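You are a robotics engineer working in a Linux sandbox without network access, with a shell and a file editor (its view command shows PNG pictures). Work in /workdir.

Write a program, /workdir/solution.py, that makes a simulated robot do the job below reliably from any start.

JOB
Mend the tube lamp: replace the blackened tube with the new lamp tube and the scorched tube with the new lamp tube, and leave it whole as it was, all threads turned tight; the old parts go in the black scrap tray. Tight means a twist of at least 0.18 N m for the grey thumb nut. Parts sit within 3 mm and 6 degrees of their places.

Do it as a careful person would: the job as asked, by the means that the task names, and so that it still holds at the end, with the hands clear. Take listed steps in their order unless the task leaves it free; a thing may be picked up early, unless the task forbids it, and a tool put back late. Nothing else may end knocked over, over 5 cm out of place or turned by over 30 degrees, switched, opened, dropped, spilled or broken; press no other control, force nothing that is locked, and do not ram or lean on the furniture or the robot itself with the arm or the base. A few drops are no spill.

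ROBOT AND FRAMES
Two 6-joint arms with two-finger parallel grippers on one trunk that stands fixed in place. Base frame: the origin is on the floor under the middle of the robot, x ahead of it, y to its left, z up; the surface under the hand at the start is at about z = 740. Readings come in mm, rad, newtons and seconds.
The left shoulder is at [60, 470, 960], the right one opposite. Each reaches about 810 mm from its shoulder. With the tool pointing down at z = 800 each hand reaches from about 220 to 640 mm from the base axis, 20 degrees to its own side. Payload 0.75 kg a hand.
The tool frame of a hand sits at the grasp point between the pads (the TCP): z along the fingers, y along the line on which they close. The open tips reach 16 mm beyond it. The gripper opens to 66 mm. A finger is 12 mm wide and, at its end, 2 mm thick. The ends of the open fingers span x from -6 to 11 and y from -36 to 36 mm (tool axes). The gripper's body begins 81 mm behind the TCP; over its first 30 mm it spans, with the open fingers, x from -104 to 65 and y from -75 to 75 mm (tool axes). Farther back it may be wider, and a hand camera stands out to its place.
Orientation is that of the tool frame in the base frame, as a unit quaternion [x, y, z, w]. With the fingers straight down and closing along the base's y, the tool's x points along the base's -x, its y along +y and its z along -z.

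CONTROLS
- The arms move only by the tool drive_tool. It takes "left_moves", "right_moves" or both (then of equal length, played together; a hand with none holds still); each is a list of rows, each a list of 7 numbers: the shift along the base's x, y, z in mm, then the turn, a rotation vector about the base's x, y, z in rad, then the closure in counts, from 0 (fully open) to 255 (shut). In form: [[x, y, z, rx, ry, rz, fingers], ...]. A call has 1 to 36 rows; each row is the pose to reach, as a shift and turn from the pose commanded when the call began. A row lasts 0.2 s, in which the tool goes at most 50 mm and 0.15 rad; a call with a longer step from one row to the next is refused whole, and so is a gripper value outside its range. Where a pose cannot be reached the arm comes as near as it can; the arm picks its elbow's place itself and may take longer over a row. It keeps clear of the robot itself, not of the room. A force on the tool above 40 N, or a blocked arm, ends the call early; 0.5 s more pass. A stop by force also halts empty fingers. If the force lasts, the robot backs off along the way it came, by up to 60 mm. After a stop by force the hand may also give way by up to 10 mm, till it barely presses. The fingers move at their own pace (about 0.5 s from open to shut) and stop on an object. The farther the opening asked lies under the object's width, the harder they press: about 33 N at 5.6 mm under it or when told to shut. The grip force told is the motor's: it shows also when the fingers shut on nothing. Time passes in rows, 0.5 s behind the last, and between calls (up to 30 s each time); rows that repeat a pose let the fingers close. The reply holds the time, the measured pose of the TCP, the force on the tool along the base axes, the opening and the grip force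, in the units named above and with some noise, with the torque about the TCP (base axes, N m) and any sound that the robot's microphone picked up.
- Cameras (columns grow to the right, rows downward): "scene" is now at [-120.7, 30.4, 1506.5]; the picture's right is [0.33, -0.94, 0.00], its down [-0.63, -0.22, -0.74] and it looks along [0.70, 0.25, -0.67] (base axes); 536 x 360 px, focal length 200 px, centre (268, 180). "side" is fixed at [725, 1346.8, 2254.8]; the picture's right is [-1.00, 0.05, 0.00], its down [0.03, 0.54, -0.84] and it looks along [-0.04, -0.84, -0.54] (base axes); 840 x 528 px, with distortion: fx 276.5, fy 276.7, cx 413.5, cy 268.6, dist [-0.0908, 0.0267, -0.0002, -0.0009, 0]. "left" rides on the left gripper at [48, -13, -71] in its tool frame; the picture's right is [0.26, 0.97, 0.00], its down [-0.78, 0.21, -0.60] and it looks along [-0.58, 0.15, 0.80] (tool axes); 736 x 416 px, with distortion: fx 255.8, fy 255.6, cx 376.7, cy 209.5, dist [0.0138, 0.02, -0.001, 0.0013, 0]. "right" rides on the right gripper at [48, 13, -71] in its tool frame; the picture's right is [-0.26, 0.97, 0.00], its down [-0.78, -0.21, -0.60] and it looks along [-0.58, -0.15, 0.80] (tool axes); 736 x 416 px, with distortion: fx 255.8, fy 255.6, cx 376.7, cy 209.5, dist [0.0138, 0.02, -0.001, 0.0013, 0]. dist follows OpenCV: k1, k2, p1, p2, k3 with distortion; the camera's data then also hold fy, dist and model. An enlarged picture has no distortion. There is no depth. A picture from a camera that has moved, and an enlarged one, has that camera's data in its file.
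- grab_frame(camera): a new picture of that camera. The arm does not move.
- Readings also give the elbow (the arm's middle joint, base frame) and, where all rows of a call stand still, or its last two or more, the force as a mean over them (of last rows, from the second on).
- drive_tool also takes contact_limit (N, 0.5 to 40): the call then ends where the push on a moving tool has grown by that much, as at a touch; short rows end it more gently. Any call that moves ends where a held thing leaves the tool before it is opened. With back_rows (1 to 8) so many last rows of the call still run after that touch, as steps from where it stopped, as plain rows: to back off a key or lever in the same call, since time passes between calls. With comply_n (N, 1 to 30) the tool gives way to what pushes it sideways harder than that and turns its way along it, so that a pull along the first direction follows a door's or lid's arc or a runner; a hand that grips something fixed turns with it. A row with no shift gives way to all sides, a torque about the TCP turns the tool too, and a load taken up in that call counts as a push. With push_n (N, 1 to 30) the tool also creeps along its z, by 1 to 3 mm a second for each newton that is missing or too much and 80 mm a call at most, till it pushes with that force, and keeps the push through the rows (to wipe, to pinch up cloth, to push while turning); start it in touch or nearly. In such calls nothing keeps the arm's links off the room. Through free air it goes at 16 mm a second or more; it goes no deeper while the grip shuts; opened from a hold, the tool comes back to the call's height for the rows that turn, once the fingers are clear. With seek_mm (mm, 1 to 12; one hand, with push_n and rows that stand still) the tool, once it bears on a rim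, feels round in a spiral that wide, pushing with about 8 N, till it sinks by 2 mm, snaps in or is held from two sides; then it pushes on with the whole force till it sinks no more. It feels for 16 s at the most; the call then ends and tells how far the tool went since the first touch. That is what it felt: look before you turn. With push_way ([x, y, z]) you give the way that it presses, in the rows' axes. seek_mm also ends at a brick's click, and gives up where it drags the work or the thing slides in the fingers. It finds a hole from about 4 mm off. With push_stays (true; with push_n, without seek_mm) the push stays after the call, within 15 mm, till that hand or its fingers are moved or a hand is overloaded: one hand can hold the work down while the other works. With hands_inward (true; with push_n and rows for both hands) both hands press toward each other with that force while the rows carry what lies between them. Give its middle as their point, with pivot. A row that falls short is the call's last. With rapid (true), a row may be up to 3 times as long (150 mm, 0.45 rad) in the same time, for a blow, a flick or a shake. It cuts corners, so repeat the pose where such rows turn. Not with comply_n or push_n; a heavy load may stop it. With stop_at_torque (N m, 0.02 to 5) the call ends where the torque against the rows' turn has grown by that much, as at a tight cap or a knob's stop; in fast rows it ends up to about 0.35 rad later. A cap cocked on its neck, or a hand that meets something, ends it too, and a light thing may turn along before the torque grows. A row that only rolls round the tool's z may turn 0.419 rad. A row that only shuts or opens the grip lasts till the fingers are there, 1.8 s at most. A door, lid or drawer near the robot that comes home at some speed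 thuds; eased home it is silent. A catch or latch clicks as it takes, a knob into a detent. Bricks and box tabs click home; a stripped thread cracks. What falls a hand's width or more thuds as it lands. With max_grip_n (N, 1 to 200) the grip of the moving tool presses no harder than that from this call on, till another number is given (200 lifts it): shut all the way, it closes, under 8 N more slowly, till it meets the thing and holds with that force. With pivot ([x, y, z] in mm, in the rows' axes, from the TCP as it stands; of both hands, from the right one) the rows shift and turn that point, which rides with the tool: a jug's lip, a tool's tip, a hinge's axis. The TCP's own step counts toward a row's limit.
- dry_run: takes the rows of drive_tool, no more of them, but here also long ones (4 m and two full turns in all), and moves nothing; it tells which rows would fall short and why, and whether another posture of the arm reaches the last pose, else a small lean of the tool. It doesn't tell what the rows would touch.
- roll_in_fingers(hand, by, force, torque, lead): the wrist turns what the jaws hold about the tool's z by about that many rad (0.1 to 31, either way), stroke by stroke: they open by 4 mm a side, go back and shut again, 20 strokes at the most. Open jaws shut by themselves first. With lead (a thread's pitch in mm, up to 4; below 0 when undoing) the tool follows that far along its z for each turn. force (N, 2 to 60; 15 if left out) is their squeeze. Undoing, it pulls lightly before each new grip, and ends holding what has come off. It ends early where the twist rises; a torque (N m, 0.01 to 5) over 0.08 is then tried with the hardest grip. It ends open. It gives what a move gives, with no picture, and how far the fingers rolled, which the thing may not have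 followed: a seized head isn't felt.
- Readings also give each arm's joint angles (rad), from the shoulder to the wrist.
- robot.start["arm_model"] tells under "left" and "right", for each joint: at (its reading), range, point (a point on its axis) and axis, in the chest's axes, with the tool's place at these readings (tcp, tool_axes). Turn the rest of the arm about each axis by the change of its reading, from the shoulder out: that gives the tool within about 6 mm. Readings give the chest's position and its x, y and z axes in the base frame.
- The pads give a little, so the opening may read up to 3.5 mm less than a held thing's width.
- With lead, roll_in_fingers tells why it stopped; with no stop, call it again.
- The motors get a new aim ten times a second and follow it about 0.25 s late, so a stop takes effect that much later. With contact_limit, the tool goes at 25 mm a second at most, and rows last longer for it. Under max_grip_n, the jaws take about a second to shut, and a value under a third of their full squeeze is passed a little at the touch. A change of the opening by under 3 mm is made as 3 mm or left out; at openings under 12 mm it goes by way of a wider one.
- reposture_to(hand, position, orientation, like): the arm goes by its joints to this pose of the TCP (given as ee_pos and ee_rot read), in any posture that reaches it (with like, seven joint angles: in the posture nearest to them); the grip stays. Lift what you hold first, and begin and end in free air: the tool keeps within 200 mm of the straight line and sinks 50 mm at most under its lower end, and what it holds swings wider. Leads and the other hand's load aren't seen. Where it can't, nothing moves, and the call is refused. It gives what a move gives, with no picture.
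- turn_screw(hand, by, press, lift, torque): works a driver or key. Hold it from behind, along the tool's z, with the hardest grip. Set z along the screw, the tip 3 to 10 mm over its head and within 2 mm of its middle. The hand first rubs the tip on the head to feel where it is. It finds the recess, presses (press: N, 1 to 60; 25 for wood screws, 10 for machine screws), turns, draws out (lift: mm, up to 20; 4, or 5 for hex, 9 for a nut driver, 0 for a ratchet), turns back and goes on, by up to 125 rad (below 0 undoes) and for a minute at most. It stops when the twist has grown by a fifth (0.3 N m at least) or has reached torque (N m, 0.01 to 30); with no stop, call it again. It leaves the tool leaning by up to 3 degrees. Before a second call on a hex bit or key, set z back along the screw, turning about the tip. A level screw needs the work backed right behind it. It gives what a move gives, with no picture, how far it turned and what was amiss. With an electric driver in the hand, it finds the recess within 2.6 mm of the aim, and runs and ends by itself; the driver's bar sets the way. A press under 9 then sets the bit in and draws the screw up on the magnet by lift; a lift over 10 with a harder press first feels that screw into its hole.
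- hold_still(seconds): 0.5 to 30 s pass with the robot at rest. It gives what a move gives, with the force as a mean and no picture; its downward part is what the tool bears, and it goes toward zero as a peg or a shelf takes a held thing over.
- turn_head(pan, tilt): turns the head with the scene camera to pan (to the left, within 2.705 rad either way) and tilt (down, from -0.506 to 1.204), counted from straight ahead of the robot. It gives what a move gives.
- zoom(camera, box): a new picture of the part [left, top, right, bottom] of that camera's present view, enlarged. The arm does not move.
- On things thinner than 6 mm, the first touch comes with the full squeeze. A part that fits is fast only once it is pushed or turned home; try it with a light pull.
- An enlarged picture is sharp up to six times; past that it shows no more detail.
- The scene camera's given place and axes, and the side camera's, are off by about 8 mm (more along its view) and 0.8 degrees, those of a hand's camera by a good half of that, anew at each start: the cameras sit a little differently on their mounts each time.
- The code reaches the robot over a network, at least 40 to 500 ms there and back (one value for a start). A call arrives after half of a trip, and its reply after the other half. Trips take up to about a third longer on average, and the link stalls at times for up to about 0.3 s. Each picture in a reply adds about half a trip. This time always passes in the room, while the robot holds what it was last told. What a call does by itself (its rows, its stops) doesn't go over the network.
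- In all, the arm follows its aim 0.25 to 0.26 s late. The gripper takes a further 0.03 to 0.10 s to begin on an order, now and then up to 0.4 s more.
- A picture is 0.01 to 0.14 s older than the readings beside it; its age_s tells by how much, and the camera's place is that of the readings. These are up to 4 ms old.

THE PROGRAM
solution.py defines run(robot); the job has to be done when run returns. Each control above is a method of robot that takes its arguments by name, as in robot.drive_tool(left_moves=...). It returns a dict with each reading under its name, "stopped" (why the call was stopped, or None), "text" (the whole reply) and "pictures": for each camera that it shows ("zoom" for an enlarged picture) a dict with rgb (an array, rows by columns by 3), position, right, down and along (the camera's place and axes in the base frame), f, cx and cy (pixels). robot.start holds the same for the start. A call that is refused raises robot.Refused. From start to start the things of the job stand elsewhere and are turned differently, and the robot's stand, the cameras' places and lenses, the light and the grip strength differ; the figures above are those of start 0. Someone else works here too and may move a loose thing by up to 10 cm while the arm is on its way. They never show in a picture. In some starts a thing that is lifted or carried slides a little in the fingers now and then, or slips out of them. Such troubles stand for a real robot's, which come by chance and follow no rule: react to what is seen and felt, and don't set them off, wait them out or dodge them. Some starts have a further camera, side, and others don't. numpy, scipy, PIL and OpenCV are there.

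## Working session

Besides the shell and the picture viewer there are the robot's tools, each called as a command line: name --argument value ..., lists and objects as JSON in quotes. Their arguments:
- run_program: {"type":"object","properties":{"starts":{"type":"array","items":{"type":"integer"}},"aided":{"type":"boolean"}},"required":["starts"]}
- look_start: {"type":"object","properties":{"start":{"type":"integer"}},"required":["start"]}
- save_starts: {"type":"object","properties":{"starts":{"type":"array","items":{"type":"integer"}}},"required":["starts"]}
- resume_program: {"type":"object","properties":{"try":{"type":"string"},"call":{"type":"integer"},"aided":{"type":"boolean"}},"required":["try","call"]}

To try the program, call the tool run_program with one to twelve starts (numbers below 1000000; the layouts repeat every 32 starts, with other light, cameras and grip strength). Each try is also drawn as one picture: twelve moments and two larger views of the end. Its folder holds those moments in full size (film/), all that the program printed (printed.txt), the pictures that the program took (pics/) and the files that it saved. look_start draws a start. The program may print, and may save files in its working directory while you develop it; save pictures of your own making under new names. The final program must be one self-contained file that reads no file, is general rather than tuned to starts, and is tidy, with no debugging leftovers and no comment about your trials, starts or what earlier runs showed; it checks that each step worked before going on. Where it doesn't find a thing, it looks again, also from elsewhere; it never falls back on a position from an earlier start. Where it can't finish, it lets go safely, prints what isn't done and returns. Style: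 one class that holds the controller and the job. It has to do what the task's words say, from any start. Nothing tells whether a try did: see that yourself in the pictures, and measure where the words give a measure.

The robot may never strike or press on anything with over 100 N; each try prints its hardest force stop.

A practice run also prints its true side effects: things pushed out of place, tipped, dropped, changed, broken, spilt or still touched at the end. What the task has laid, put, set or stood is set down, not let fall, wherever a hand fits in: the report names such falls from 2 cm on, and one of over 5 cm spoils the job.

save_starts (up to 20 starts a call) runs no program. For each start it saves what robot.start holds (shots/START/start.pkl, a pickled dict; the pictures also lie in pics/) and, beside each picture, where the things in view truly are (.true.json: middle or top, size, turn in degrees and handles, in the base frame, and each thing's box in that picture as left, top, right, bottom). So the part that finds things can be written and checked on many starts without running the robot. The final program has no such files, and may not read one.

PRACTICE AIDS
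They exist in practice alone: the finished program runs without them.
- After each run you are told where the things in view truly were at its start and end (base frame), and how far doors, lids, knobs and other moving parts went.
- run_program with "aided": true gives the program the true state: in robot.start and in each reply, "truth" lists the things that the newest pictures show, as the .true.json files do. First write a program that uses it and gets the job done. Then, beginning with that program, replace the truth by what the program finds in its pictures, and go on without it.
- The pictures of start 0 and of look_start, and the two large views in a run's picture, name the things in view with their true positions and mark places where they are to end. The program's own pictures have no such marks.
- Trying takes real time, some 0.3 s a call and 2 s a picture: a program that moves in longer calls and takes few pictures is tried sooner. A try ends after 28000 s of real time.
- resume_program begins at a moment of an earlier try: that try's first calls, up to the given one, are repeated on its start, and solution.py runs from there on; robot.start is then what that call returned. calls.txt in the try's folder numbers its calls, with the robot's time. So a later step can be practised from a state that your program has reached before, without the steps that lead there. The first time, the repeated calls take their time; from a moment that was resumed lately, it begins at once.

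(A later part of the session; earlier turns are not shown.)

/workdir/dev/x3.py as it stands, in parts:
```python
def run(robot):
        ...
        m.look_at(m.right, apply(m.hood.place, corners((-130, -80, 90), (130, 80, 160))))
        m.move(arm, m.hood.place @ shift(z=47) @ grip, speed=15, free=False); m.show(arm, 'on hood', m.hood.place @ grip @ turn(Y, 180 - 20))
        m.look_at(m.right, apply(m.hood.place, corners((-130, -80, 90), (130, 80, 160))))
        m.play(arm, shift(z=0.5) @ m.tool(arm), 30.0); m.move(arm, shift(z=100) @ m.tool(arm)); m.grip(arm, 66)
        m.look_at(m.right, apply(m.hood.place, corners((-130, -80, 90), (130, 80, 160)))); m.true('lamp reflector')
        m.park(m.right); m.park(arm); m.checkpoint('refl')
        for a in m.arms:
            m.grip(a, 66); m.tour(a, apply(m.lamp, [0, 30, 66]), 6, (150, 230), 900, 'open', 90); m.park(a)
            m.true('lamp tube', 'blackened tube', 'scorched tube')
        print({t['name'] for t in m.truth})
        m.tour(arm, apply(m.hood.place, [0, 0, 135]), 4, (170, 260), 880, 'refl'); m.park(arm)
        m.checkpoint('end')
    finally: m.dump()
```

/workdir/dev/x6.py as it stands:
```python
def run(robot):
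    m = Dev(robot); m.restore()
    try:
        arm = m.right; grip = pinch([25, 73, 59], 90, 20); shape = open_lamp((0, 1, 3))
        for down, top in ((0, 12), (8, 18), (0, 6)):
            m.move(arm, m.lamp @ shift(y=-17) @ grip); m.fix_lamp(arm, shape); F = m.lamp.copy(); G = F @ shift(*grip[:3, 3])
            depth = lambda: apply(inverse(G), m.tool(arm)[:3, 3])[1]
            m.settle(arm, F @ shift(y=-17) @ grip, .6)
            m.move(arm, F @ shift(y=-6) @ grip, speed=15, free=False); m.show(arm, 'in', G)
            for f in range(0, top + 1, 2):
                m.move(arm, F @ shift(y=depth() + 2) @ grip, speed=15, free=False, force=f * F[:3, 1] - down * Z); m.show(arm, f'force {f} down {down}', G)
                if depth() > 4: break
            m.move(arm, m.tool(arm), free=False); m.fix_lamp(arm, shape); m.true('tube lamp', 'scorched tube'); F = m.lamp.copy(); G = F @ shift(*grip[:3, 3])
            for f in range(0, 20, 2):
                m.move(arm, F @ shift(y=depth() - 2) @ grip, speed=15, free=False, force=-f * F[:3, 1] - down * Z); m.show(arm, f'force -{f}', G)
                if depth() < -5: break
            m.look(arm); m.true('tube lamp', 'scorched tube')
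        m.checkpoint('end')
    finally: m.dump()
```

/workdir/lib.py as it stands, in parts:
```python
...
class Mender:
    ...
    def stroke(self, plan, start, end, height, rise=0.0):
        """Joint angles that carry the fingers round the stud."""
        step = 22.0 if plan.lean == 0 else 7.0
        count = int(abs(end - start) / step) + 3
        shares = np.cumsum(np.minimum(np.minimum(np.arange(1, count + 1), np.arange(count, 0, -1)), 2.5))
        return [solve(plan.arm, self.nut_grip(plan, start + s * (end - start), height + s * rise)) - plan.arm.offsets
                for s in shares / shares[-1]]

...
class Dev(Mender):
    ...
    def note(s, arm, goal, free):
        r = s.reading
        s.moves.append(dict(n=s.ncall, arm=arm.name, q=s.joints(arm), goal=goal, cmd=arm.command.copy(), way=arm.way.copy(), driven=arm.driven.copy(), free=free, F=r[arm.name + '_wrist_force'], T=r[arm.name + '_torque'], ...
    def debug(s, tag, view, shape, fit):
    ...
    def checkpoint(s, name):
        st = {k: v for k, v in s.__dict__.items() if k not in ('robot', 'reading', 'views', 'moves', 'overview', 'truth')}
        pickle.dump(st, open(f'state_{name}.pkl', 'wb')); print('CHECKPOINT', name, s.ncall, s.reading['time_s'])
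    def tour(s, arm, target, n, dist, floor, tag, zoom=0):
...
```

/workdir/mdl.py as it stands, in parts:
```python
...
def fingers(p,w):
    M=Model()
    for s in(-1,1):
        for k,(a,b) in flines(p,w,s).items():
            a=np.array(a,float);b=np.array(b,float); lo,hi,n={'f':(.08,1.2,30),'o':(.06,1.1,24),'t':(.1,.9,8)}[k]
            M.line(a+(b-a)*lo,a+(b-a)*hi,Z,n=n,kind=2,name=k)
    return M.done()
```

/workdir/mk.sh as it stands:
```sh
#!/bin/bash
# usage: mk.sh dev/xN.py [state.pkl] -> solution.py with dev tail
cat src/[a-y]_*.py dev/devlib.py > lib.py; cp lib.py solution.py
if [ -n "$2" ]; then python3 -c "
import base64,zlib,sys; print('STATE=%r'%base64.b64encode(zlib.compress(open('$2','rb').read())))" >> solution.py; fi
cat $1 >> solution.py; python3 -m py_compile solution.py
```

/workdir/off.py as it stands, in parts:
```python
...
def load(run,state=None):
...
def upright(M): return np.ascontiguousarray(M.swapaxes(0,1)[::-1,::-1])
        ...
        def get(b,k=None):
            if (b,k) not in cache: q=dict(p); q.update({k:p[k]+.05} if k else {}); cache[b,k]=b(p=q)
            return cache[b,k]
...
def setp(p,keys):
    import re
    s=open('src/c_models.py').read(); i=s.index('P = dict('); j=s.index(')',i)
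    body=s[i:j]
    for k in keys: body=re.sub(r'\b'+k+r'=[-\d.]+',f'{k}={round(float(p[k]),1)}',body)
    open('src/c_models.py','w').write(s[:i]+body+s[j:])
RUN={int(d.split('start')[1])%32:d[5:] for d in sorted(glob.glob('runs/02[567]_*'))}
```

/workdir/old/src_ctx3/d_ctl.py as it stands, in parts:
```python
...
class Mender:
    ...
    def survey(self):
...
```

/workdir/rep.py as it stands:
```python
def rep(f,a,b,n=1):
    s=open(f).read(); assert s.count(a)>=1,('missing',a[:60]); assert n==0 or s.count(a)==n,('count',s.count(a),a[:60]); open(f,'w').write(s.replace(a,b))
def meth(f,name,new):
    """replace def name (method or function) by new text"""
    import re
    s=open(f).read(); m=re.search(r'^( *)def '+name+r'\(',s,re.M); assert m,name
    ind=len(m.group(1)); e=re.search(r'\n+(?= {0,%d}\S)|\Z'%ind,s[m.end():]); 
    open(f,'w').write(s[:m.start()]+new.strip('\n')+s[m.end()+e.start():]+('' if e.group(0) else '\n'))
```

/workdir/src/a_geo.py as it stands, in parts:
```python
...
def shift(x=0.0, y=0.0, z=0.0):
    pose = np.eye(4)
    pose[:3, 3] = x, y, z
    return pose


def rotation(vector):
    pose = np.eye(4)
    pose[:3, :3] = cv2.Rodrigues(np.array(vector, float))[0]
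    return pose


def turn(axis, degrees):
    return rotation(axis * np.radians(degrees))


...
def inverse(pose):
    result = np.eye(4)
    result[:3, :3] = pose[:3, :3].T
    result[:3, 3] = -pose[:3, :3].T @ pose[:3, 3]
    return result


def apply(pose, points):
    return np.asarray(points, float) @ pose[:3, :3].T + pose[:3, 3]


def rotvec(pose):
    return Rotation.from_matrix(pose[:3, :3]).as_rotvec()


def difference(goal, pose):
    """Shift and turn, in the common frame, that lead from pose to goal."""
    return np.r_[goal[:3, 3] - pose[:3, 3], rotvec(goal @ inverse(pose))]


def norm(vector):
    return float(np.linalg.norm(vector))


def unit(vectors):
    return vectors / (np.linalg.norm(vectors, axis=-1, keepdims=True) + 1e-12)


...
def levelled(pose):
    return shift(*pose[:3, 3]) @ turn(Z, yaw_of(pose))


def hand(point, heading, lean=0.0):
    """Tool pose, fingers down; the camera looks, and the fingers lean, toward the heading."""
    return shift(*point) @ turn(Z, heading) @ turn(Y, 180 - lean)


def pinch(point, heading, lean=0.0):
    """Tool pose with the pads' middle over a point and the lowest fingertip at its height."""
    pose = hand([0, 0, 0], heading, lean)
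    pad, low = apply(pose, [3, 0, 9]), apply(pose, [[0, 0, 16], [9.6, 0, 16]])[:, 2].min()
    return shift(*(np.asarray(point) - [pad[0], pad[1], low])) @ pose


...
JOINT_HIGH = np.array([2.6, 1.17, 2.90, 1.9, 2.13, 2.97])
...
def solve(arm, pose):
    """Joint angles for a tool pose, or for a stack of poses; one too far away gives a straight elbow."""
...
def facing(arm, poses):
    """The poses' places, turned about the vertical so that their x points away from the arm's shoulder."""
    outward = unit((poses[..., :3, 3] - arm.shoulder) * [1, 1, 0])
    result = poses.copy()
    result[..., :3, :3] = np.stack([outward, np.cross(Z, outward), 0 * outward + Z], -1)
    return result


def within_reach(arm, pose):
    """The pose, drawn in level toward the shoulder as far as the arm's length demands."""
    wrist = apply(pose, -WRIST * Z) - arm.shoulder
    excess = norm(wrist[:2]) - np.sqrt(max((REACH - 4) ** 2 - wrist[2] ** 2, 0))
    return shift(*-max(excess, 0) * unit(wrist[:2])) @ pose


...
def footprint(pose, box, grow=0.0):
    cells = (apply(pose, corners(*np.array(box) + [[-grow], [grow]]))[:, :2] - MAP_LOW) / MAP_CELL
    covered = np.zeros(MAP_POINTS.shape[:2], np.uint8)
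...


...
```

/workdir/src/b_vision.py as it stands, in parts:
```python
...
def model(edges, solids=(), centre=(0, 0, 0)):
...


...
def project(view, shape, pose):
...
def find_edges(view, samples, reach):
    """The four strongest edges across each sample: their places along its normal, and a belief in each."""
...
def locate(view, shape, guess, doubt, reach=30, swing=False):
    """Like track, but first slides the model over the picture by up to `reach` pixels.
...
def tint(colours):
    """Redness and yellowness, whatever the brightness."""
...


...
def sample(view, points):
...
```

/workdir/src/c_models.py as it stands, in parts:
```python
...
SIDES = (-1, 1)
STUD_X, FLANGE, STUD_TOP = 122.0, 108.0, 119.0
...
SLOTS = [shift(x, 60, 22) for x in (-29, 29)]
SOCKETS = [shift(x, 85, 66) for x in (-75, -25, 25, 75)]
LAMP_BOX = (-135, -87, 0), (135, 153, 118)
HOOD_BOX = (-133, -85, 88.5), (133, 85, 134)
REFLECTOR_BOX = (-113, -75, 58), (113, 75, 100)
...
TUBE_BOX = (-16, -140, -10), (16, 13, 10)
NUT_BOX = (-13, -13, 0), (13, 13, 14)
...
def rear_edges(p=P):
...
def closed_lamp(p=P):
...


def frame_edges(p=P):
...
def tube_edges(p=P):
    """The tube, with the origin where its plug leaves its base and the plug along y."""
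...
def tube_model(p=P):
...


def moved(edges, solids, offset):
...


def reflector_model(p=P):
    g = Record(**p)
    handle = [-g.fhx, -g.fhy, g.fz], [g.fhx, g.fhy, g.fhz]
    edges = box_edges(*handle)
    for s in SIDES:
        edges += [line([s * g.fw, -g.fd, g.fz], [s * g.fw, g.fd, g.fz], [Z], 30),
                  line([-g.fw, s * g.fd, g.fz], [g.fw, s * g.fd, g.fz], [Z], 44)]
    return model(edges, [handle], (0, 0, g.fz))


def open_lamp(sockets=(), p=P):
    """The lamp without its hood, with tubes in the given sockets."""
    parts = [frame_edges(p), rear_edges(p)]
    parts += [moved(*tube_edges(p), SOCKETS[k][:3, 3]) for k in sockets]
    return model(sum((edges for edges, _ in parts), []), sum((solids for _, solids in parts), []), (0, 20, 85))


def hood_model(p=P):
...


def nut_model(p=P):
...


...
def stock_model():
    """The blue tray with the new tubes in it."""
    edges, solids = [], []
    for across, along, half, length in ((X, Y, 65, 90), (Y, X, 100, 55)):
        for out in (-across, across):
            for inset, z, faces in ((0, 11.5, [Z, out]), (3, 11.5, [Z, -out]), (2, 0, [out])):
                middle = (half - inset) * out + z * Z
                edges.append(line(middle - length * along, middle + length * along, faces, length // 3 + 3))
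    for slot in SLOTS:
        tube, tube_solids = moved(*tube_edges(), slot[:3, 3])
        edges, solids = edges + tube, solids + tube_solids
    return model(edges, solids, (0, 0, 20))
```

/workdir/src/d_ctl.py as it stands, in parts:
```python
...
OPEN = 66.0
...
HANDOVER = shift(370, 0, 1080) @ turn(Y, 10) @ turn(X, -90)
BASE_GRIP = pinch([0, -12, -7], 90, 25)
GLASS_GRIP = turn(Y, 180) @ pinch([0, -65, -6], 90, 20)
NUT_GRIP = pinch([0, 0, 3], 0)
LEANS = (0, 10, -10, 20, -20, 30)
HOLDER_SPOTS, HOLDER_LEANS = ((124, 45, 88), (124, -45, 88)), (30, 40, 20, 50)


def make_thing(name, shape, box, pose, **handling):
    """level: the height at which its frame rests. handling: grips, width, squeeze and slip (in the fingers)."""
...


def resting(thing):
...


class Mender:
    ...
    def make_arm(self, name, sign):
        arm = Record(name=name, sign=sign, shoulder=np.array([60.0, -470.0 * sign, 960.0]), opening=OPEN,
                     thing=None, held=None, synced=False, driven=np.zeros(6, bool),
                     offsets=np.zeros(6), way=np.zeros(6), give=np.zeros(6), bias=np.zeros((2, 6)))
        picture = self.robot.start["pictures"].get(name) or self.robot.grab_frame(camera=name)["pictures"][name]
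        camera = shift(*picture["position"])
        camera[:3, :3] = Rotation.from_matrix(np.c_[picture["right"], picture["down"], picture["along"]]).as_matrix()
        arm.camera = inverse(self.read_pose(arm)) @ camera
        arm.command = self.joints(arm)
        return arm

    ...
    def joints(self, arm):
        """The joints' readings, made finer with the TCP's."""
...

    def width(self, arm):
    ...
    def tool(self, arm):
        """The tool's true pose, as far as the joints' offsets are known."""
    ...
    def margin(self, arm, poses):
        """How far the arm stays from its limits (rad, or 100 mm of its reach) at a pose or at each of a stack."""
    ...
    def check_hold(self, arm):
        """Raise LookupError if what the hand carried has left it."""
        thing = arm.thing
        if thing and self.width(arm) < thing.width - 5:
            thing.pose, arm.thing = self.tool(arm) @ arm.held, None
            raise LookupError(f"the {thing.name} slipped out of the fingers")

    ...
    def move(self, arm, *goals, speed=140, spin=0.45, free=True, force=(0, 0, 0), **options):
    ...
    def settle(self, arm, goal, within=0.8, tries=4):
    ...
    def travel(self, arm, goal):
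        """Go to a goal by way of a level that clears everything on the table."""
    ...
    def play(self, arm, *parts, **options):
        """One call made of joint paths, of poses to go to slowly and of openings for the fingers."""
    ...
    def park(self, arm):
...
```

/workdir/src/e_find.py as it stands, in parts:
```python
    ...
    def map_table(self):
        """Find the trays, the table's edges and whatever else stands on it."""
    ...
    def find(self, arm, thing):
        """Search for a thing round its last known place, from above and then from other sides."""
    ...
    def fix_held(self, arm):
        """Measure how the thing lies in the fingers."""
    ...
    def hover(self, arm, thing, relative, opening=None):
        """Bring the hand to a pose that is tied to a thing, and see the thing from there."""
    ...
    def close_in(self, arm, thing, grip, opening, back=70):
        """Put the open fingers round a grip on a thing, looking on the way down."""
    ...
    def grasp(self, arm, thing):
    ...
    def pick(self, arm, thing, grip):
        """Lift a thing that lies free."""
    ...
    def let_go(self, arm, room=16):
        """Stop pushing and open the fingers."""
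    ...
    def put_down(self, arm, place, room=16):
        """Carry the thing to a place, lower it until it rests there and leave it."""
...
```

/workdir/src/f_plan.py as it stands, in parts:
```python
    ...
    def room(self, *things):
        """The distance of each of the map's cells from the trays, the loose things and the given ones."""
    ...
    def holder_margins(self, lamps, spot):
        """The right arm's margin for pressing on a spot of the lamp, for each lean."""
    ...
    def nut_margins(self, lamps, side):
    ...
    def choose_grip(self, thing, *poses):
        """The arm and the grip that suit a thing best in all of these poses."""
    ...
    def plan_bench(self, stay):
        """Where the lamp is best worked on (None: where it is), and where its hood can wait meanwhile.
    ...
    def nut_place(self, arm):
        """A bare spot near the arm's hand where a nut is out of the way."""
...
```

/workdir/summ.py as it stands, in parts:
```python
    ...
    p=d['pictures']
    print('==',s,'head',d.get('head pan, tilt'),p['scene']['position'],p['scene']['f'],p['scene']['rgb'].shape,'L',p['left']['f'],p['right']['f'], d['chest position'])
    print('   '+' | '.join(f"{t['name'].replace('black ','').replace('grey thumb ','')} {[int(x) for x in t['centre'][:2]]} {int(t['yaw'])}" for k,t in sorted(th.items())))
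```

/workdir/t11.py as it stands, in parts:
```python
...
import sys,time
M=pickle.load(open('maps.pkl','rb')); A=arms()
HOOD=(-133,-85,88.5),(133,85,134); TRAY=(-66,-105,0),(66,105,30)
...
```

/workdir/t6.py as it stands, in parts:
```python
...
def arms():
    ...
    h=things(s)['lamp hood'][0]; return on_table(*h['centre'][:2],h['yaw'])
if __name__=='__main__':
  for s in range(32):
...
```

```bash
cd /workdir && cat > src/g_job.py <<'EOF'

    # ---- the lamp as a whole

    def drag_lamp(self, goal):
        """Slide the closed lamp over the table by its handle."""
        lamp = self.lamp
        arm, grip = self.choose_grip(self.hood, resting(lamp), goal)
        self.close_in(arm, lamp, grip, 40)
        self.hood.pose = lamp.pose
        self.grasp(arm, self.hood)
        target = shift(z=lamp.pose[2, 3] - goal[2, 3]) @ goal @ grip
        way = unit((target[:3, 3] - self.tool(arm)[:3, 3]) * [1, 1, 0])
        extra = np.zeros(6)
        for _ in range(5):
            self.move(arm, shift(*extra[:3]) @ target @ rotation(-extra[5] * Z), speed=35, spin=0.15, free=False, force=3 * way + 3 * Z)
            rest = difference(target, self.tool(arm)) * [1, 1, 0, 0, 0, 1]
            self.show(arm, "dragged", target)  #D
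            if norm(rest[:3]) < 5 and abs(rest[5]) < 0.03:
                break
            extra += 0.7 * rest
        lamp.pose = self.tool(arm) @ arm.held
        self.let_go(arm, 26)
        self.move(arm, shift(z=60) @ self.tool(arm), speed=60)
        if not self.fix(arm, lamp, 40, (10, 10, 2.5, 0.5, 0.5, 6)):
            self.find(arm, lamp)
        self.park(arm)

    def arrange_bench(self):
        """Bring the lamp to where the arms can work on it, if it isn't there."""
        self.hood = make_thing("hood", hood_model(), HOOD_BOX, self.lamp.pose, width=17.5, squeeze=200,
                               slip=(5, 0.7, 3, 1.5, 3, 1), grips=[pinch([0, 0, 119], h, lean) for h in (0, 180) for lean in LEANS])
        self.home = self.lamp.pose
        for stay in (50, 150, 250, 1e4):
            plan = self.plan_bench(stay)
            print("plan", None if plan.lamp is None else difference(plan.lamp, resting(self.lamp)), plan.hood[:2, 3], plan.gap, plan.spare)  #D
            if plan.lamp is None:
                break
            self.attempt(self.drag_lamp, plan.lamp)
        self.hood_place = plan.hood

    def put_lamp_home(self):
        for _ in range(3):
            off = difference(self.home @ shift(y=33), resting(self.lamp) @ shift(y=33))
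            if norm(off[:2]) < 20 and abs(off[5]) < 0.14:
                break
            self.attempt(self.drag_lamp, self.home)

    def hold_lamp(self, socket, force=20):
        """Press the lamp onto the table with the right hand, so that it stays while a tube is pulled or pushed."""
        arm, spot = self.right, HOLDER_SPOTS[socket // 2]
        margins = np.minimum(self.holder_margins(self.lamp.pose, spot), 0.1)
        grip = inverse(self.lamp.pose) @ facing(arm, self.lamp.pose @ shift(*spot)) @ pinch([0, 0, 0], 0, HOLDER_LEANS[margins.argmax()])
        grip = shift(*spot - apply(grip, [9.6, 0, 16])) @ grip
        self.hover(arm, self.lamp, shift(z=55) @ grip, 44)
        self.grip(arm, 0, 200)
        self.move(arm, shift(z=8) @ self.lamp.pose @ grip, speed=50)
        self.settle(arm, shift(z=8) @ self.lamp.pose @ grip, 1.2, 2)
        self.move(arm, shift(z=-3) @ self.lamp.pose @ grip, speed=20, free=False)
        self.move(arm, self.tool(arm), free=False, force=-force * Z)
        self.show(arm, "holding", self.lamp.pose @ shift(*spot))  #D
        if self.tool(arm)[2, 3] < (self.lamp.pose @ grip)[2, 3] - 9:
            raise InterruptedError("the right hand slid off the lamp")

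    def release_lamp(self):
        self.move(self.right, self.tool(self.right), free=False)
        self.move(self.right, shift(z=50) @ self.tool(self.right), speed=60)

    # ---- nuts

    def stud(self, arm, side):
        return facing(arm, self.lamp.pose @ shift(side * STUD_X, 0, FLANGE))

    def plan_strokes(self, side, arm=None):
        """The arm that works on a stud, and the headings between which its wrist can turn there."""
        arm = arm or self.arms[int((np.minimum(self.nut_margins(self.lamp.pose, side), 0.2) + [0.01, 0]).argmax())]
        headings = np.arange(-178, 179, 2.0)
        rolls = solve(arm, np.array([self.stud(arm, side) @ turn(Z, h) @ NUT_GRIP for h in headings]))[:, 5] - arm.offsets[5]
        free = headings[abs(rolls) < JOINT_HIGH[5] - 0.04]
        return Record(arm=arm, side=side, first=free[0], last=free[-1], span=(free[-1] - free[0]) / 360, grip=NUT_GRIP)

    def on_stud(self, plan, heading, height):
        return self.stud(plan.arm, plan.side) @ shift(z=height) @ turn(Z, heading) @ plan.grip

    def stroke(self, plan, start, end, height, rise=0.0):
        """Joint angles that carry the fingers round the stud."""
        count = int(abs(end - start) / 22) + 3
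        shares = np.cumsum(np.minimum(np.minimum(np.arange(1, count + 1), np.arange(count, 0, -1)), 2.5))
        return [solve(plan.arm, self.on_stud(plan, start + s * (end - start), height + s * rise)) - plan.arm.offsets
                for s in shares / shares[-1]]

    def nut_comes_off(self, plan, heading, height):
        """Pull on the nut; if it holds, the lamp's side comes up with it."""
        arm = plan.arm
        self.move(arm, self.on_stud(plan, heading, height + 8), speed=30, free=False)
        view = self.look(arm)
        fit = locate(view, self.lamp.shape, resting(self.lamp), (4, 4, 5, 1.5, 2, 1.5), 15)
        gap = (view.tool @ inverse(plan.grip))[2, 3] - apply(fit.pose, [plan.side * STUD_X, 0, FLANGE])[2] - height
        short = self.on_stud(plan, heading, height + 8)[2, 3] - view.tool[2, 3]
        self.show(arm, f"pulled: gap {gap:.1f} short {short:.1f} share {fit.share:.2f} {fit.support:.0f} {fit.spread[2]:.1f}", self.stud(arm, plan.side))  #D
        return short < 2

    def undo_nut(self, nut):
        """Turn a nut off its stud; it ends in the fingers."""
        plan = self.plan_strokes(nut.side)
        arm, lamp = plan.arm, self.lamp
        self.close_in(arm, lamp, inverse(lamp.pose) @ self.on_stud(plan, 0, nut.height + 1), 44)
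        self.play(arm, self.stroke(plan, 0, plan.first, nut.height + 1), rapid=True)
        while nut.height < 11:
            self.fix(arm, lamp, 12, (2, 2, 1, 0.3, 0.3, 1))
            self.settle(arm, self.on_stud(plan, plan.first, nut.height), 1.2)
            self.play(arm, 0.0, self.stroke(plan, plan.first, plan.last, nut.height, plan.span), rapid=True, max_grip_n=25)
            self.show(arm, f"undone {nut.height + plan.span:.2f}", self.stud(arm, nut.side))  #D
            if abs(self.width(arm) - nut.width) > 3.5:
                raise InterruptedError("the fingers missed the nut")
            nut.height += plan.span
            if nut.height > 4 and self.nut_comes_off(plan, plan.last, nut.height):
                arm.thing, arm.held, nut.mounted = nut, inverse(NUT_GRIP), False
                self.move(arm, self.on_stud(plan, plan.last, 30), speed=40)
                return self.play(arm, self.stroke(plan, plan.last, 0, 30), rapid=True)
            self.play(arm, self.on_stud(plan, plan.last, nut.height), 44.0,
                      self.stroke(plan, plan.last, plan.first, nut.height), rapid=True)
        raise RuntimeError("a nut doesn't come off")

    def take_nut(self, nut, arm):
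        if not self.holder_of(nut):
            self.pick(arm, nut, inverse(nut.pose) @ facing(arm, nut.pose) @ NUT_GRIP)
        arm.held = shift(*arm.held[:3, 3]) @ turn(Y, 180)

    def remove_nut(self, nut):
        if nut.mounted:
            self.undo_nut(nut)
        arm = self.holder_of(nut) or self.plan_strokes(nut.side).arm
        self.take_nut(nut, arm)
        self.put_down(arm, self.nut_place(arm))
        self.loose.append(nut)
        self.park(arm)

    def start_nut(self, nut):
        """Set a nut on its stud and turn it until it holds."""
        plan = self.plan_strokes(nut.side, self.holder_of(nut))
        arm, lamp = plan.arm, self.lamp
        self.take_nut(nut, arm)
        self.hover(arm, lamp, inverse(lamp.pose) @ self.on_stud(plan, 0, 45))
        for nudge in NUDGES:
            self.move(arm, self.on_stud(plan, 0, 18), speed=50)
            self.fix_held(arm)
            self.fix(arm, lamp, 12, (3, 3, 2, 0.4, 0.4, 1))
            plan.grip = shift(*-(NUT_GRIP @ arm.held)[:3, 3]) @ NUT_GRIP
            self.play(arm, self.stroke(plan, 0, plan.last, 17), rapid=True)
            self.settle(arm, shift(*nudge) @ self.on_stud(plan, plan.last, 14), 0.6)
            self.show(arm, "over stud", self.on_stud(plan, plan.last, 0))  #D
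            self.look(arm)  #D
            self.move(arm, shift(*nudge) @ self.on_stud(plan, plan.last, 4), speed=12, free=False)
            self.show(arm, "on stud", self.on_stud(plan, plan.last, 0))  #D
            self.look(arm)  #D
            if self.tool(arm)[2, 3] < self.on_stud(plan, plan.last, 9)[2, 3]:
                self.play(arm, self.stroke(plan, plan.last, plan.first, 4, -plan.span), rapid=True)
                self.show(arm, "started", self.on_stud(plan, plan.first, 0))  #D
                if not self.nut_comes_off(plan, plan.first, 5.5):
                    self.move(arm, self.on_stud(plan, plan.first, 5.5), speed=30, free=False)
                    self.let_go(arm, 20)
                    nut.mounted, nut.height = True, 5.5
                    self.loose = [thing for thing in self.loose if thing is not nut]
                    return
            self.move(arm, shift(z=12) @ self.tool(arm), speed=30)
        raise InterruptedError("the nut doesn't take the thread")

    def twist(self, arm):
        """The torque, in N m, with which the hand turns a thing clockwise."""
        return self.reading[arm.name + "_torque"][2]

    def tighten_nut(self, nut):
        plan = self.plan_strokes(nut.side)
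        arm, lamp = plan.arm, self.lamp
        self.close_in(arm, lamp, inverse(lamp.pose) @ self.on_stud(plan, 0, nut.height + 1), 44)
        heading = 0
        for _ in range(12):
            self.play(arm, 44.0, self.stroke(plan, heading, plan.last, nut.height + 1), rapid=True)
            self.fix(arm, lamp, 12, (2, 2, 1, 0.3, 0.3, 1))
            self.settle(arm, self.on_stud(plan, plan.last, nut.height), 1.2)
            self.grip(arm, 0, 12)
            if abs(self.width(arm) - nut.width) > 3.5:
                raise InterruptedError("the fingers missed the nut")
            self.play(arm, self.stroke(plan, plan.last, plan.first, nut.height, -min(plan.span, nut.height)), rapid=True)
            self.show(arm, f"done up {nut.height - plan.span:.2f}", self.stud(arm, nut.side))  #D
            nut.height, heading = max(nut.height - plan.span, 0), plan.first
            if self.twist(arm) > 0.13:
                break
        self.play(arm, 44.0, self.stroke(plan, heading, 20, 1), rapid=True)
        self.fix(arm, lamp, 12, (2, 2, 1, 0.3, 0.3, 1))
        self.settle(arm, self.on_stud(plan, 20, 0), 1.0)
        self.grip(arm, 0, 200)
        for heading in np.arange(19, -60, -1.0):
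            self.move(arm, self.on_stud(plan, heading, 0), free=False)
            self.show(arm, f"tighten {heading} roll {np.degrees(self.joints(arm)[5]):.1f}", self.stud(arm, nut.side))  #D
            if self.twist(arm) > 0.33:
                break
        else:
            raise InterruptedError("the nut doesn't get tight")
        self.let_go(arm, 20)
        self.move(arm, shift(z=45) @ self.tool(arm), speed=60)
        self.park(arm)

    def refit_nut(self, nut):
        if not nut.mounted:
            self.start_nut(nut)
        self.tighten_nut(nut)

    # ---- hood and reflector

    def remove_plate(self, plate, place, shape_without):
        arm = self.holder_of(plate)
        if not arm:
            arm, grip = self.choose_grip(plate, self.lamp.pose if plate.mounted else plate.pose, place)
            if plate.mounted:
                self.close_in(arm, self.lamp, grip, plate.width + 22)
                plate.pose = self.lamp.pose
                self.grasp(arm, plate)
                plate.mounted, self.lamp.shape = False, shape_without
                self.move(arm, shift(z=24) @ self.tool(arm), shift(z=60) @ self.tool(arm), speed=25, free=False)
                self.fix_held(arm)
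            else:
                self.pick(arm, plate, grip)
        self.put_down(arm, place)
        self.loose.append(plate)
        self.park(arm)

    def refit_plate(self, plate, lead_in, shape_with):
        """lead_in: the places, from the seat, by way of which the plate goes down."""
        lamp, arm = self.lamp, self.holder_of(plate)
        if not arm:
            arm, grip = self.choose_grip(plate, plate.pose, lamp.pose)
            self.hover(arm, lamp, shift(z=45) @ grip, plate.width + 22)
            self.pick(arm, plate, grip)
        self.travel(arm, lamp.pose @ shift(*lead_in[0]) @ inverse(arm.held))
        for nudge in NUDGES:
            self.fix_held(arm)
            self.fix(arm, lamp, 10, (2, 2, 0.5, 0.2, 0.2, 0.7))
            seat = shift(*lamp.pose[:3, :3] @ nudge) @ levelled(lamp.pose @ shift(z=FLANGE)) @ shift(z=-FLANGE)
            for step in lead_in[1:]:
                self.move(arm, seat @ shift(*step) @ inverse(arm.held), speed=25, free=False)
                self.settle(arm, seat @ shift(*step) @ inverse(arm.held), 0.8, 2)
                self.show(arm, f"lead {step} {(inverse(seat) @ self.tool(arm) @ arm.held @ shift(z=FLANGE))[:3, 3] - FLANGE * Z}", seat)  #D
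            self.move(arm, seat @ shift(z=-3) @ inverse(arm.held), speed=12, free=False)
            self.show(arm, f"seat {(inverse(seat) @ self.tool(arm) @ arm.held @ shift(z=FLANGE))[:3, 3] - FLANGE * Z}", seat)  #D
            if self.tool(arm)[2, 3] < (seat @ inverse(arm.held))[2, 3] + 2:
                break
            self.move(arm, seat @ shift(*lead_in[1]) @ inverse(arm.held), speed=25)
        else:
            raise InterruptedError(f"the {plate.name} doesn't go down")
        self.let_go(arm)
        self.move(arm, shift(z=60) @ self.tool(arm), speed=60)
        view = self.look(arm)
        frame, part = (locate(view, shape, resting(lamp), (4, 4, 3, 1, 1.5, 1.5), 12) for shape in (shape_with, plate.shape))
        print("   sits", difference(part.pose @ shift(z=90), frame.pose @ shift(z=90)), frame.share, part.share)  #D
        plate.mounted, lamp.shape = True, shape_with
        self.loose = [thing for thing in self.loose if thing is not plate]
        self.park(arm)

    # ---- tubes

    def make_tube(self, name, pose):
        return make_thing(name, tube_model(), TUBE_BOX, pose, width=30.8, squeeze=200, slip=(0.7, 4, 4, 4, 1, 1), mounted=False)

    def spent_sockets(self):
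        """The sockets of the blackened and of the scorched tube, told by the colour of the glass near the base."""
        arm, lamp, colours = self.left, self.lamp, {}
        for x in (-40, 40, 0):
            self.hover(arm, lamp, pinch([x, 30, 170], 90, 15), OPEN)
            view = self.look(arm)
            for k, socket in enumerate(SOCKETS):
                points = [[s * 7.2, y, 4] for s in SIDES for y in range(-53, -29, 3)]
                colours.setdefault(k, []).extend(sample(view, apply(lamp.pose @ socket, points)))
            if min(map(len, colours.values())) > 10:
                shades = np.array([np.percentile(colours[k], 35, axis=0) for k in range(4)])
                order = np.argsort(shades.mean(1))
                print("shades", shades.ravel())  #D
                if shades[order[1]].mean() < 0.8 * shades[order[2]].mean():
                    return sorted(order[:2], key=lambda k: tint(shades[k]).sum())
        raise RuntimeError("the spent tubes can't be told from the sound ones")

    def tube_offset(self, socket):
        """Where the tube in the left hand is from its seat, after a fresh look at both."""
        arm = self.left
        self.fix_held(arm)
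        self.fix(arm, self.lamp, 15, (4, 4, 2, 0.5, 0.5, 1.5))
        return (inverse(self.lamp.pose @ SOCKETS[socket]) @ self.tool(arm) @ arm.held)[:3, 3]

    def at_socket(self, socket, *offset):
        return self.lamp.pose @ SOCKETS[socket] @ shift(*offset) @ inverse(self.left.held)

    def pull_tube(self, tube, socket):
        arm, lamp = self.left, self.lamp
        self.hold_lamp(socket)
        if not arm.thing:
            self.close_in(arm, lamp, SOCKETS[socket] @ BASE_GRIP, 44)
            tube.pose = lamp.pose @ SOCKETS[socket]
            self.grasp(arm, tube)
        self.filled.discard(socket)
        lamp.shape = open_lamp(self.filled)
        self.move(arm, shift(*-18 * lamp.pose[:3, 1]) @ self.tool(arm), speed=10, free=False)
        offset = self.tube_offset(socket)
        self.show(arm, f"pulled {offset}", lamp.pose)  #D
        if offset[1] > -13:
            raise InterruptedError(f"the {tube.name} is still in its socket")
        tube.mounted = False
        self.settle(arm, self.at_socket(socket, 0, -18, 0), 1.5)
        self.move(arm, self.at_socket(socket, 0, -18, 30), self.at_socket(socket, 0, -18, 70), speed=40)
        self.release_lamp()

    def hand_over(self, tube):
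        """The right hand takes the tube by its glass, from the side away from the left hand."""
        giver, taker = self.left, self.right
        self.travel(taker, HANDOVER @ GLASS_GRIP @ shift(z=-150))
        self.grip(taker, 56)
        self.travel(giver, HANDOVER @ inverse(giver.held))
        self.fix_held(giver)
        tube.pose = self.tool(giver) @ giver.held
        for back, reach in ((90, 70), (35, 25)):
            self.move(taker, tube.pose @ GLASS_GRIP @ shift(z=-back), speed=60)
            view = self.look(taker)
            fit = locate(view, tube.shape, tube.pose, np.array((10, 10, 10, 3, 3, 3)) * back / 90, reach)
            self.debug("offered", view, tube.shape, fit, tube.pose)  #D
            if fit.share < 0.5:
                raise InterruptedError(f"the right hand doesn't see the {tube.name}")
            tube.pose = fit.pose
        self.move(taker, tube.pose @ GLASS_GRIP, speed=30)
        self.settle(taker, tube.pose @ GLASS_GRIP, 1.2, 2)
        self.show(taker, "at glass", tube.pose @ GLASS_GRIP)  #D
        if abs(self.grip(taker, 0, 15) - 25.5) > 3.5:
            raise InterruptedError(f"the right hand missed the {tube.name}")
        taker.thing, taker.held, giver.thing, tube.width = tube, inverse(self.tool(taker)) @ tube.pose, None, self.width(taker)
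        self.grip(giver, 50)
        self.move(giver, self.tool(giver) @ shift(z=-70), speed=60)
        self.park(giver)

    def discard_tube(self, tube, socket, lane):
        if tube.mounted:
            self.pull_tube(tube, socket)
        if not self.holder_of(tube):
            self.pick(self.left, tube, BASE_GRIP)
        if self.left.thing:
            self.hand_over(tube)
        arm = self.right
        self.fix_held(arm)
        lies = [shift(24 * lane, 0, 14) @ turn(Z, yaw) @ shift(y=63) @ turn(Y, 180) for yaw in (0, 180)]
        lie = max(lies, key=lambda lie: self.margin(arm, self.scrap.pose @ lie @ inverse(arm.held)))
        for height in (150, 70):
            self.hover(arm, self.scrap, shift(z=height) @ lie @ inverse(arm.held))
        self.put_down(arm, self.scrap.pose @ lie, 9)
        self.park(arm)

    def push_tube_home(self, socket):
        arm = self.left
        for force in (6, 10, 14, 18, 22):
            self.move(arm, self.at_socket(socket, 0, 0, 0), speed=15, free=False, force=force * self.lamp.pose[:3, 1])
            self.show(arm, f"push {force}", self.at_socket(socket, 0, 0, 0) @ arm.held @ inverse(shift(*(inverse(arm.held))[:3, 3])) )  #D
            print("      at", (inverse(self.lamp.pose @ SOCKETS[socket]) @ self.tool(arm) @ arm.held)[:3, 3], self.reading["text"][-120:].replace("\n", " ") if "ound" in self.reading["text"] else "")  #D
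            if force > 6 and (inverse(self.lamp.pose @ SOCKETS[socket]) @ self.tool(arm) @ arm.held)[1, 3] > -2:
                self.move(arm, self.tool(arm), free=False)
                offset = self.tube_offset(socket)
                print("      seen at", offset)  #D
                if offset[1] > -1.7:
                    return
        raise InterruptedError("the new tube doesn't go home")

    def fit_tube(self, tube, socket):
        arm, lamp = self.left, self.lamp
        if not arm.thing:
            self.pick(arm, tube, BASE_GRIP)
            self.move(arm, within_reach(arm, shift(z=100) @ self.tool(arm)))
        self.hold_lamp(socket)
        self.hover(arm, lamp, SOCKETS[socket] @ shift(0, -18, 70) @ inverse(arm.held))
        self.move(arm, self.at_socket(socket, 0, -18, 32), speed=50)
        self.tube_offset(socket)
        self.settle(arm, self.at_socket(socket, 0, -18, 30), 1.2, 2)
        for x, z, _ in NUDGES:
            self.move(arm, self.at_socket(socket, x, -18, z), speed=25)
            self.tube_offset(socket)
            self.settle(arm, self.at_socket(socket, x, -16, z), 0.6)
            self.move(arm, self.at_socket(socket, x, -8, z), speed=10, free=False)
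            offset = self.tube_offset(socket)
            self.show(arm, f"entered {offset}", lamp.pose)  #D
            if offset[1] > -10.8:
                break
        else:
            raise InterruptedError("the new tube doesn't enter its socket")
        self.push_tube_home(socket)
        self.let_go(arm, 13)
        tube.mounted = True
        self.loose = [thing for thing in self.loose if thing is not tube]
        self.filled.add(socket)
        lamp.shape = open_lamp(self.filled)
        self.move(arm, shift(z=60) @ self.tool(arm), speed=50)
        self.release_lamp()

    # ---- the job

    def holder_of(self, thing):
        return next((arm for arm in self.arms if arm.thing is thing), None)

    def attempt(self, step, *arguments):
        """Do a step; after a mishap, take the empty hands away and try again."""
        for _ in range(4):
            try:
                return step(*arguments)
            except InterruptedError as mishap:
                print("Trying again:", mishap)
                raise  #D
                for arm in self.arms:
                    if not arm.thing:
                        self.let_go(arm)
                        self.park(arm)
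        raise RuntimeError("it failed four times")

    def open_up(self):
        self.nuts = [make_thing("nut", nut_model(), NUT_BOX, self.lamp.pose, width=24.4, squeeze=25, slip=(2, 1, 2, 1, 1, 0.1),
                                side=side, height=0.0, mounted=True) for side in SIDES]
        self.reflector = make_thing("reflector", reflector_model(), REFLECTOR_BOX, self.lamp.pose, width=7.2, squeeze=200,
                                    slip=(5, 0.7, 3, 1.5, 3, 1), grips=[shift(z=-30) @ grip for grip in self.hood.grips], mounted=True)
        self.hood.mounted = True
        self.filled = set(range(4))
        for nut in self.nuts:
            self.attempt(self.remove_nut, nut)
        self.checkpoint("nuts")  #D
        self.attempt(self.remove_plate, self.hood, self.hood_place, open_lamp(reflector=True))
        self.attempt(self.remove_plate, self.reflector, resting(self.hood) @ shift(z=51), open_lamp(self.filled))

    def change_tubes(self):
        spares = [self.make_tube("new tube", self.stock.pose @ slot) for slot in SLOTS]
        self.loose += spares
        sockets = self.attempt(self.spent_sockets)
        for name, socket, spare, lane in zip(("blackened tube", "scorched tube"), sockets, spares, SIDES):
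            old = self.make_tube(name, self.lamp.pose @ SOCKETS[socket])
            old.mounted = True
            self.attempt(self.discard_tube, old, socket, lane)
            self.attempt(self.fit_tube, spare, socket)
        for arm in self.arms:
            self.park(arm)

    def close_up(self):
        self.attempt(self.refit_plate, self.reflector, [(0, 5, 50), (0, 5, 12), (0, 0, 8)], open_lamp(reflector=True))
        self.attempt(self.refit_plate, self.hood, [(0, -2, 45), (0, -2, 25), (0, -2, 16), (0, 0, 15)], closed_lamp())
        self.checkpoint("hood")  #D
        for nut in self.nuts:
            self.attempt(self.refit_nut, nut)
EOF
python3 - <<'EOF'
from rep import *
import glob
for f in glob.glob('src/*.py'):
    s=open(f).read(); open(f,'w').write(s.replace('LookupError','InterruptedError'))
rep('src/d_ctl.py','LEANS = (0, 10, -10, 20, -20, 30)\n','LEANS = (0, 10, -10, 20, -20, 30)\nNUDGES = [(0, 0, 0), (0, 0, 0), (1.5, 0, 0), (-1.5, 0, 0), (0, 1.5, 0), (0, -1.5, 0), (3, 0, 0), (-3, 0, 0)]\n')
meth('src/c_models.py','open_lamp','''
def open_lamp(sockets=(), reflector=False):
    """The lamp without its hood, with its reflector or with tubes in the given sockets."""
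    parts = [frame_edges(), rear_edges(), *[moved(*tube_edges(), SOCKETS[k][:3, 3]) for k in sockets]]
    parts += [reflector_edges()] if reflector else []
    return model(sum((edges for edges, _ in parts), []), sum((solids for _, solids in parts), []), (0, 20, 88))
''')
rep('src/c_models.py','def reflector_model(p=P):','def reflector_edges(p=P):')
rep('src/c_models.py','    return model(edges, [handle], (0, 0, g.fz))','''    return edges, [handle]


def reflector_model():
    return model(*reflector_edges(), (0, 0, 86))''')
EOF
cat > dev/devlib.py <<'EOF'

# ---- dev only
import pickle, time, sys, contextlib, traceback, base64, zlib
np.set_printoptions(precision=1, suppress=True, linewidth=190)
def draw(view, items, sc=1):
    im = cv2.resize(cv2.cvtColor(view.picture['rgb'], cv2.COLOR_RGB2BGR), None, fx=sc, fy=sc, interpolation=cv2.INTER_CUBIC)
    for shape, pose in items:
        s = project(view, shape, pose)
        if not len(s.index): continue
        find_edges(view, s, 3); miss = abs(s.found - (s.spots * s.normal).sum(1)[:, None]); good = ((miss < 1.3) & (s.belief > 0)).any(1)
        for p, g, c in zip(s.spots, good, s.clear):
            if c: cv2.circle(im, tuple(np.int32(((p + .5) * sc - .5) * 16)), 13, (0, 170, 0) if g else (0, 0, 255), -1, cv2.LINE_AA, 4)
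    return im
class Dev(Mender):
    def __init__(s, robot):
        s.truth = robot.start.get('truth'); s.ncall = 0; s.log = []; s.moves = []
        class Tap:
            start = robot.start
            Refused = robot.Refused
            def __getattr__(t, name):
                def f(**k):
                    s.ncall += 1
                    r = getattr(robot, name)(**k)
                    if r.get('truth'): s.truth = r['truth']
                    extra = [l for l in r['text'].split('\n') if not l.startswith(('time_s', 'left_', 'right_', 'chest', 'head pan', 'picture')) and l.strip()]
                    if extra and name != 'grab_frame': print(f'    <{s.ncall}>', ' '.join(extra)[:200])
                    return r
                return f
        super().__init__(Tap())
    def look(s, arm, masked=True):
        v = super().look(arm, masked)
        v.n = s.ncall
        p = {k: x for k, x in v.picture.items() if k != 'rgb'}
        s.log.append(dict(n=s.ncall, arm=arm.name, q=v.q, offsets=arm.offsets.copy(), camera=arm.camera.copy(), width=v.width, picture=p, held=arm.held if arm.thing else None, lamp=s.lamp and s.lamp.pose, items=[]))
        return v
    def note(s, arm, goal, free):
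        r = s.reading
        s.moves.append(dict(n=s.ncall, arm=arm.name, q=s.joints(arm), goal=goal, cmd=arm.command.copy(), way=arm.way.copy(), free=free, F=r[arm.name + '_wrist_force'], T=r[arm.name + '_torque']))
    def debug(s, tag, view, shape, fit, before):
        d = inverse(before @ shift(*shape.centre)) @ fit.pose @ shift(*shape.centre)
        print(f'  [{view.n}] {view.arm.name[0]} {tag} share {fit.share:.2f} sup {fit.support:.0f} sc {fit.score:.0f} moved', d[:3, 3], np.degrees(rotvec(d)))
        for e in s.log:
            if e['n'] == view.n: e['items'].append((tag, inverse(view.pose) @ fit.pose))
        cv2.imwrite(f'd{view.n:04d}_{tag.replace(" ", "_")}.jpg', draw(view, [(shape, fit.pose)]))
    def show(s, arm, tag='', frame=np.eye(4)):
        r = s.reading; T = inverse(frame) @ s.tool(arm); h = arm.name
        print(f"[{s.ncall}] {h[0]} {tag} t={r['time_s']:.0f} p={T[:3,3]} F={np.array(r[h+'_wrist_force'])} Tz={r[h+'_torque'][2]} w={r[h+'_gripper_width']} f={r[h+'_finger_force']}")
    def checkpoint(s, name):
        st = {k: v for k, v in s.__dict__.items() if k not in ('robot', 'reading', 'views', 'moves', 'log', 'truth')}
        pickle.dump(st, open(f'state_{name}.pkl', 'wb')); print('CHECKPOINT', name, s.ncall, s.reading['time_s'])
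    def restore(s):
        s.__dict__.update(pickle.loads(zlib.decompress(base64.b64decode(STATE))))
    def dump(s):
        pickle.dump(dict(views=s.log, moves=s.moves), open('log.pkl', 'wb'))
def develop(robot, *steps):
    with open('out.txt', 'w', buffering=1) as out, contextlib.redirect_stdout(out):
        m = Dev(robot)
        try:
            if 'STATE' in globals(): m.restore()
            for step in steps:
                step(m) if callable(step) else (getattr(m, step)(), m.checkpoint(step))
            print('ALL DONE')
        except Exception: traceback.print_exc(file=out)
        finally: m.dump()
EOF
cat > dev/all.py <<'EOF'
def run(robot):
    develop(robot, lambda m: m.survey(), 'map_table', 'arrange_bench', 'open_up', 'change_tubes', 'close_up', 'put_lamp_home')
EOF
./mk.sh dev/all.py
cat > t13.py <<'EOF'
from off import *
import time
M=pickle.load(open('maps.pkl','rb'))
def fake(s):
    m=Dev.__new__(Dev); V,S=load(RUN[s],'survey'); m.left,m.right=S['left'],S['right']; m.arms=[m.left,m.right]; m.loose=[]; m.views=V
    m.lamp=make_thing('lamp',closed_lamp(),LAMP_BOX,S['lamp']); m.map_table(); return m
if __name__=='__main__':
  import os
  if not os.path.exists('fakes.pkl'): pickle.dump([fake(s).__dict__ for s in range(32)],open('fakes.pkl','wb'))
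  ims=[]
  for s,d in enumerate(pickle.load(open('fakes.pkl','rb'))):
    m=Dev.__new__(Dev); m.__dict__.update(d); t0=time.time(); start=m.lamp.pose
    def drag(goal): m.lamp.pose=shift(4,-4)@goal@turn(Z,2)
    m.drag_lamp=drag; print(s,end=' '); 
    import io; buf=io.StringIO()
    with contextlib.redirect_stdout(buf): m.arrange_bench()
    print(buf.getvalue().replace('\n',' ').replace('plan','|').replace('  ',' '),round(time.time()-t0,1))
    im=np.zeros(m.from_edge.shape+(3,),np.uint8); im[m.from_edge>0]=(150,200,220); im[(m.from_clutter<0)|(m.room()<0)]=(0,0,160); im[footprint(start,LAMP_BOX)]=(220,200,255)
    im[footprint(m.lamp.pose,LAMP_BOX)]=(200,100,255); a,g=m.choose_grip(m.hood,m.lamp.pose,m.hood_place); im[footprint(m.hood_place,HOOD_BOX)]=(0,160,0) if a is m.left else (160,0,0)
    for side in SIDES:
        a=m.plan_strokes(side).arm; m.tool=lambda arm:m.stud(arm,side); p=m.nut_place(a); m.loose.append(Record(pose=p,box=NUT_BOX)); im[footprint(p,NUT_BOX)]=(0,160,0) if a is m.left else (160,0,0)
    im=upright(im).copy(); cv2.putText(im,str(s),(5,20),0,.6,(255,255,255),2); ims.append(im)
  cv2.imwrite('v/a.png',np.vstack([np.hstack(ims[i:i+4]) for i in range(0,32,4)]))
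EOF
./py t13.py 2>&1 | cut -c1-200
```

```text
0 | None [500. 320.] 28.9689998626709 23.987886717742036  2.3
1 | None [ 320. -230.] 24.9844970703125 16.38645964932667  2.5
2 | None [320. -80.] 20.984498977661133 18.390912626298675  2.1
3 | [-30. 110.  0.  0.  0.  0.] [ 630. -200.] 31.95349884033203 13.883905953192222 | None [ 640. -190.] 35.984500885009766 9.66765282304587  5.9
4 | [ 0. 30. 0. 0. 0. 0.] [400. 330.] 34.0 14.616205197895884 | None [400. 320.] 30.0 10.0  4.1
5 | [ 0. 120.  0.  0.  0.  0.] [410. -60.] 29.0 12.658568918498672 | None [420. -60.] 30.0 10.875495637196298  10.2
6 | None [380. 310.] 35.0 11.680862669809102  2.4
7 | [-80. 120.  0.  0.  0.  0.] [350. 300.] 29.0 13.503447536927917 | None [360. 300.] 31.968997955322266 9.307092019721466  6.5
8 | [-30. 40.  0.  0.  0.  0.] [350. 290.] 30.0 13.18539742026932 | None [350. 280.] 30.0 8.994162968750643  4.5
9 | [-20. -30.  0.  0.  0.  0.] [410.  0.] 29.984500885009766 12.568007359875468 | None [460.  0.] 28.9689998626709 11.402725063567056  4.6
10 | None [ 710. -440.] 25.984498977661133 19.094271385264708  2.0
11 | None [690. 320.] 21.0 23.678454440343767  2.4
12 | None [570. 340.] 30.0 10.74367965927743  1.9
13 | [-30. 40.  0.  0.  0.  0.] [650. 250.] 26.95349884033203 19.54696206881981 | None [650. 240.] 32.95349884033203 16.20783472052847  9.7
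14 | [-40. 10.  0.  0.  0.  0.] [640. 440.] 28.9689998626709 11.587054433228332 | None [640. 440.] 28.9689998626709 3.685248101105003  8.5
15 | None [470. 360.] 20.0 20.52652556516705  3.2
16 | [-10. 20.  0.  0.  0.  0.] [490. 400.] 31.968997955322266 11.953498840332031 | None [480. 390.] 28.0 0.9689979553222656  4.6
17 | [-30. 40.  0.  0.  0.  0.] [370. -90.] 29.968997955322266 16.90047628208947 | None [370. -80.] 28.9689998626709 9.307961674536045  5.4
18 | None [370. -40.] 30.0 3.5259321110289417  2.1
19 | None [600. 370.] 31.968997955322266 0.9845008850097656  1.8
20 | [ 10. -200.  0.  0.  0.  0.] [350. 410.] 22.9689998626709 11.968997955322266 | None [400. 410.] 28.9689998626709 5.9844970703125  14.0
21 | [-10. -10.  0.  0.  0.  0.] [ 580. -210.] 31.984498977661133 24.63173419660495 | None [ 580. -210.] 31.984498977661133 26.916282856915622  6.8
22 | [-40.  60.  0.  0.  0.  -0.2] [410.  0.] 14.0 10.521747289729323 | None [410.  0.] 14.0 8.741464851159034  16.4
23 | [ 0. 20.  0.  0.  0.  0.3] [400. -30.] 18.9844970703125 12.953498840332031 | None [400. -30.] 20.0 16.87238535220499  18.1
24 | None [ 290. -370.] 20.0 14.449164730654097  2.5
25 | None [350. 450.] 17.984500885009766 25.0  4.2
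26 | [-30.  10.  0.  0.  0.  -0.3] [ 690. -240.] 31.968997955322266 11.756039204275726 | None [ 690. -240.] 31.968997955322266 7.041687066276282  5.7
27 | [-20.  90.  0.  0.  0.  -0.5] [400. -60.] 24.984498977661133 12.758485012742062 | None [400. -60.] 25.984498977661133 10.47150327405433  6.3
28 | [-40. 70.  0.  0.  0.  0.] [380. -90.] 29.968997955322266 -0.4453719770310727 | [-20.  0.  0.  0.  0.  0.] [370. -90.] 25.968997955322266 5.0 | None [380. -90.] 31.968997955322266 4.3392412085108
29 | [-20.  30.  0.  0.  0.  -0.5] [ 340. -140.] 28.0 12.953498840332031 | None [ 340. -140.] 25.0 9.583207034861402  4.2
30 | [-60.  30.  0.  0.  0.  -0.5] [410. 360.] 34.0 5.0 | None [410. 350.] 30.0 3.2188346883494887  5.2
31 | [-10. 30.  0.  0.  0.  0.] [ 370. -200.] 29.0 13.448040387544015 | None [ 360. -200.] 30.0 8.91812839892623  4.1
```

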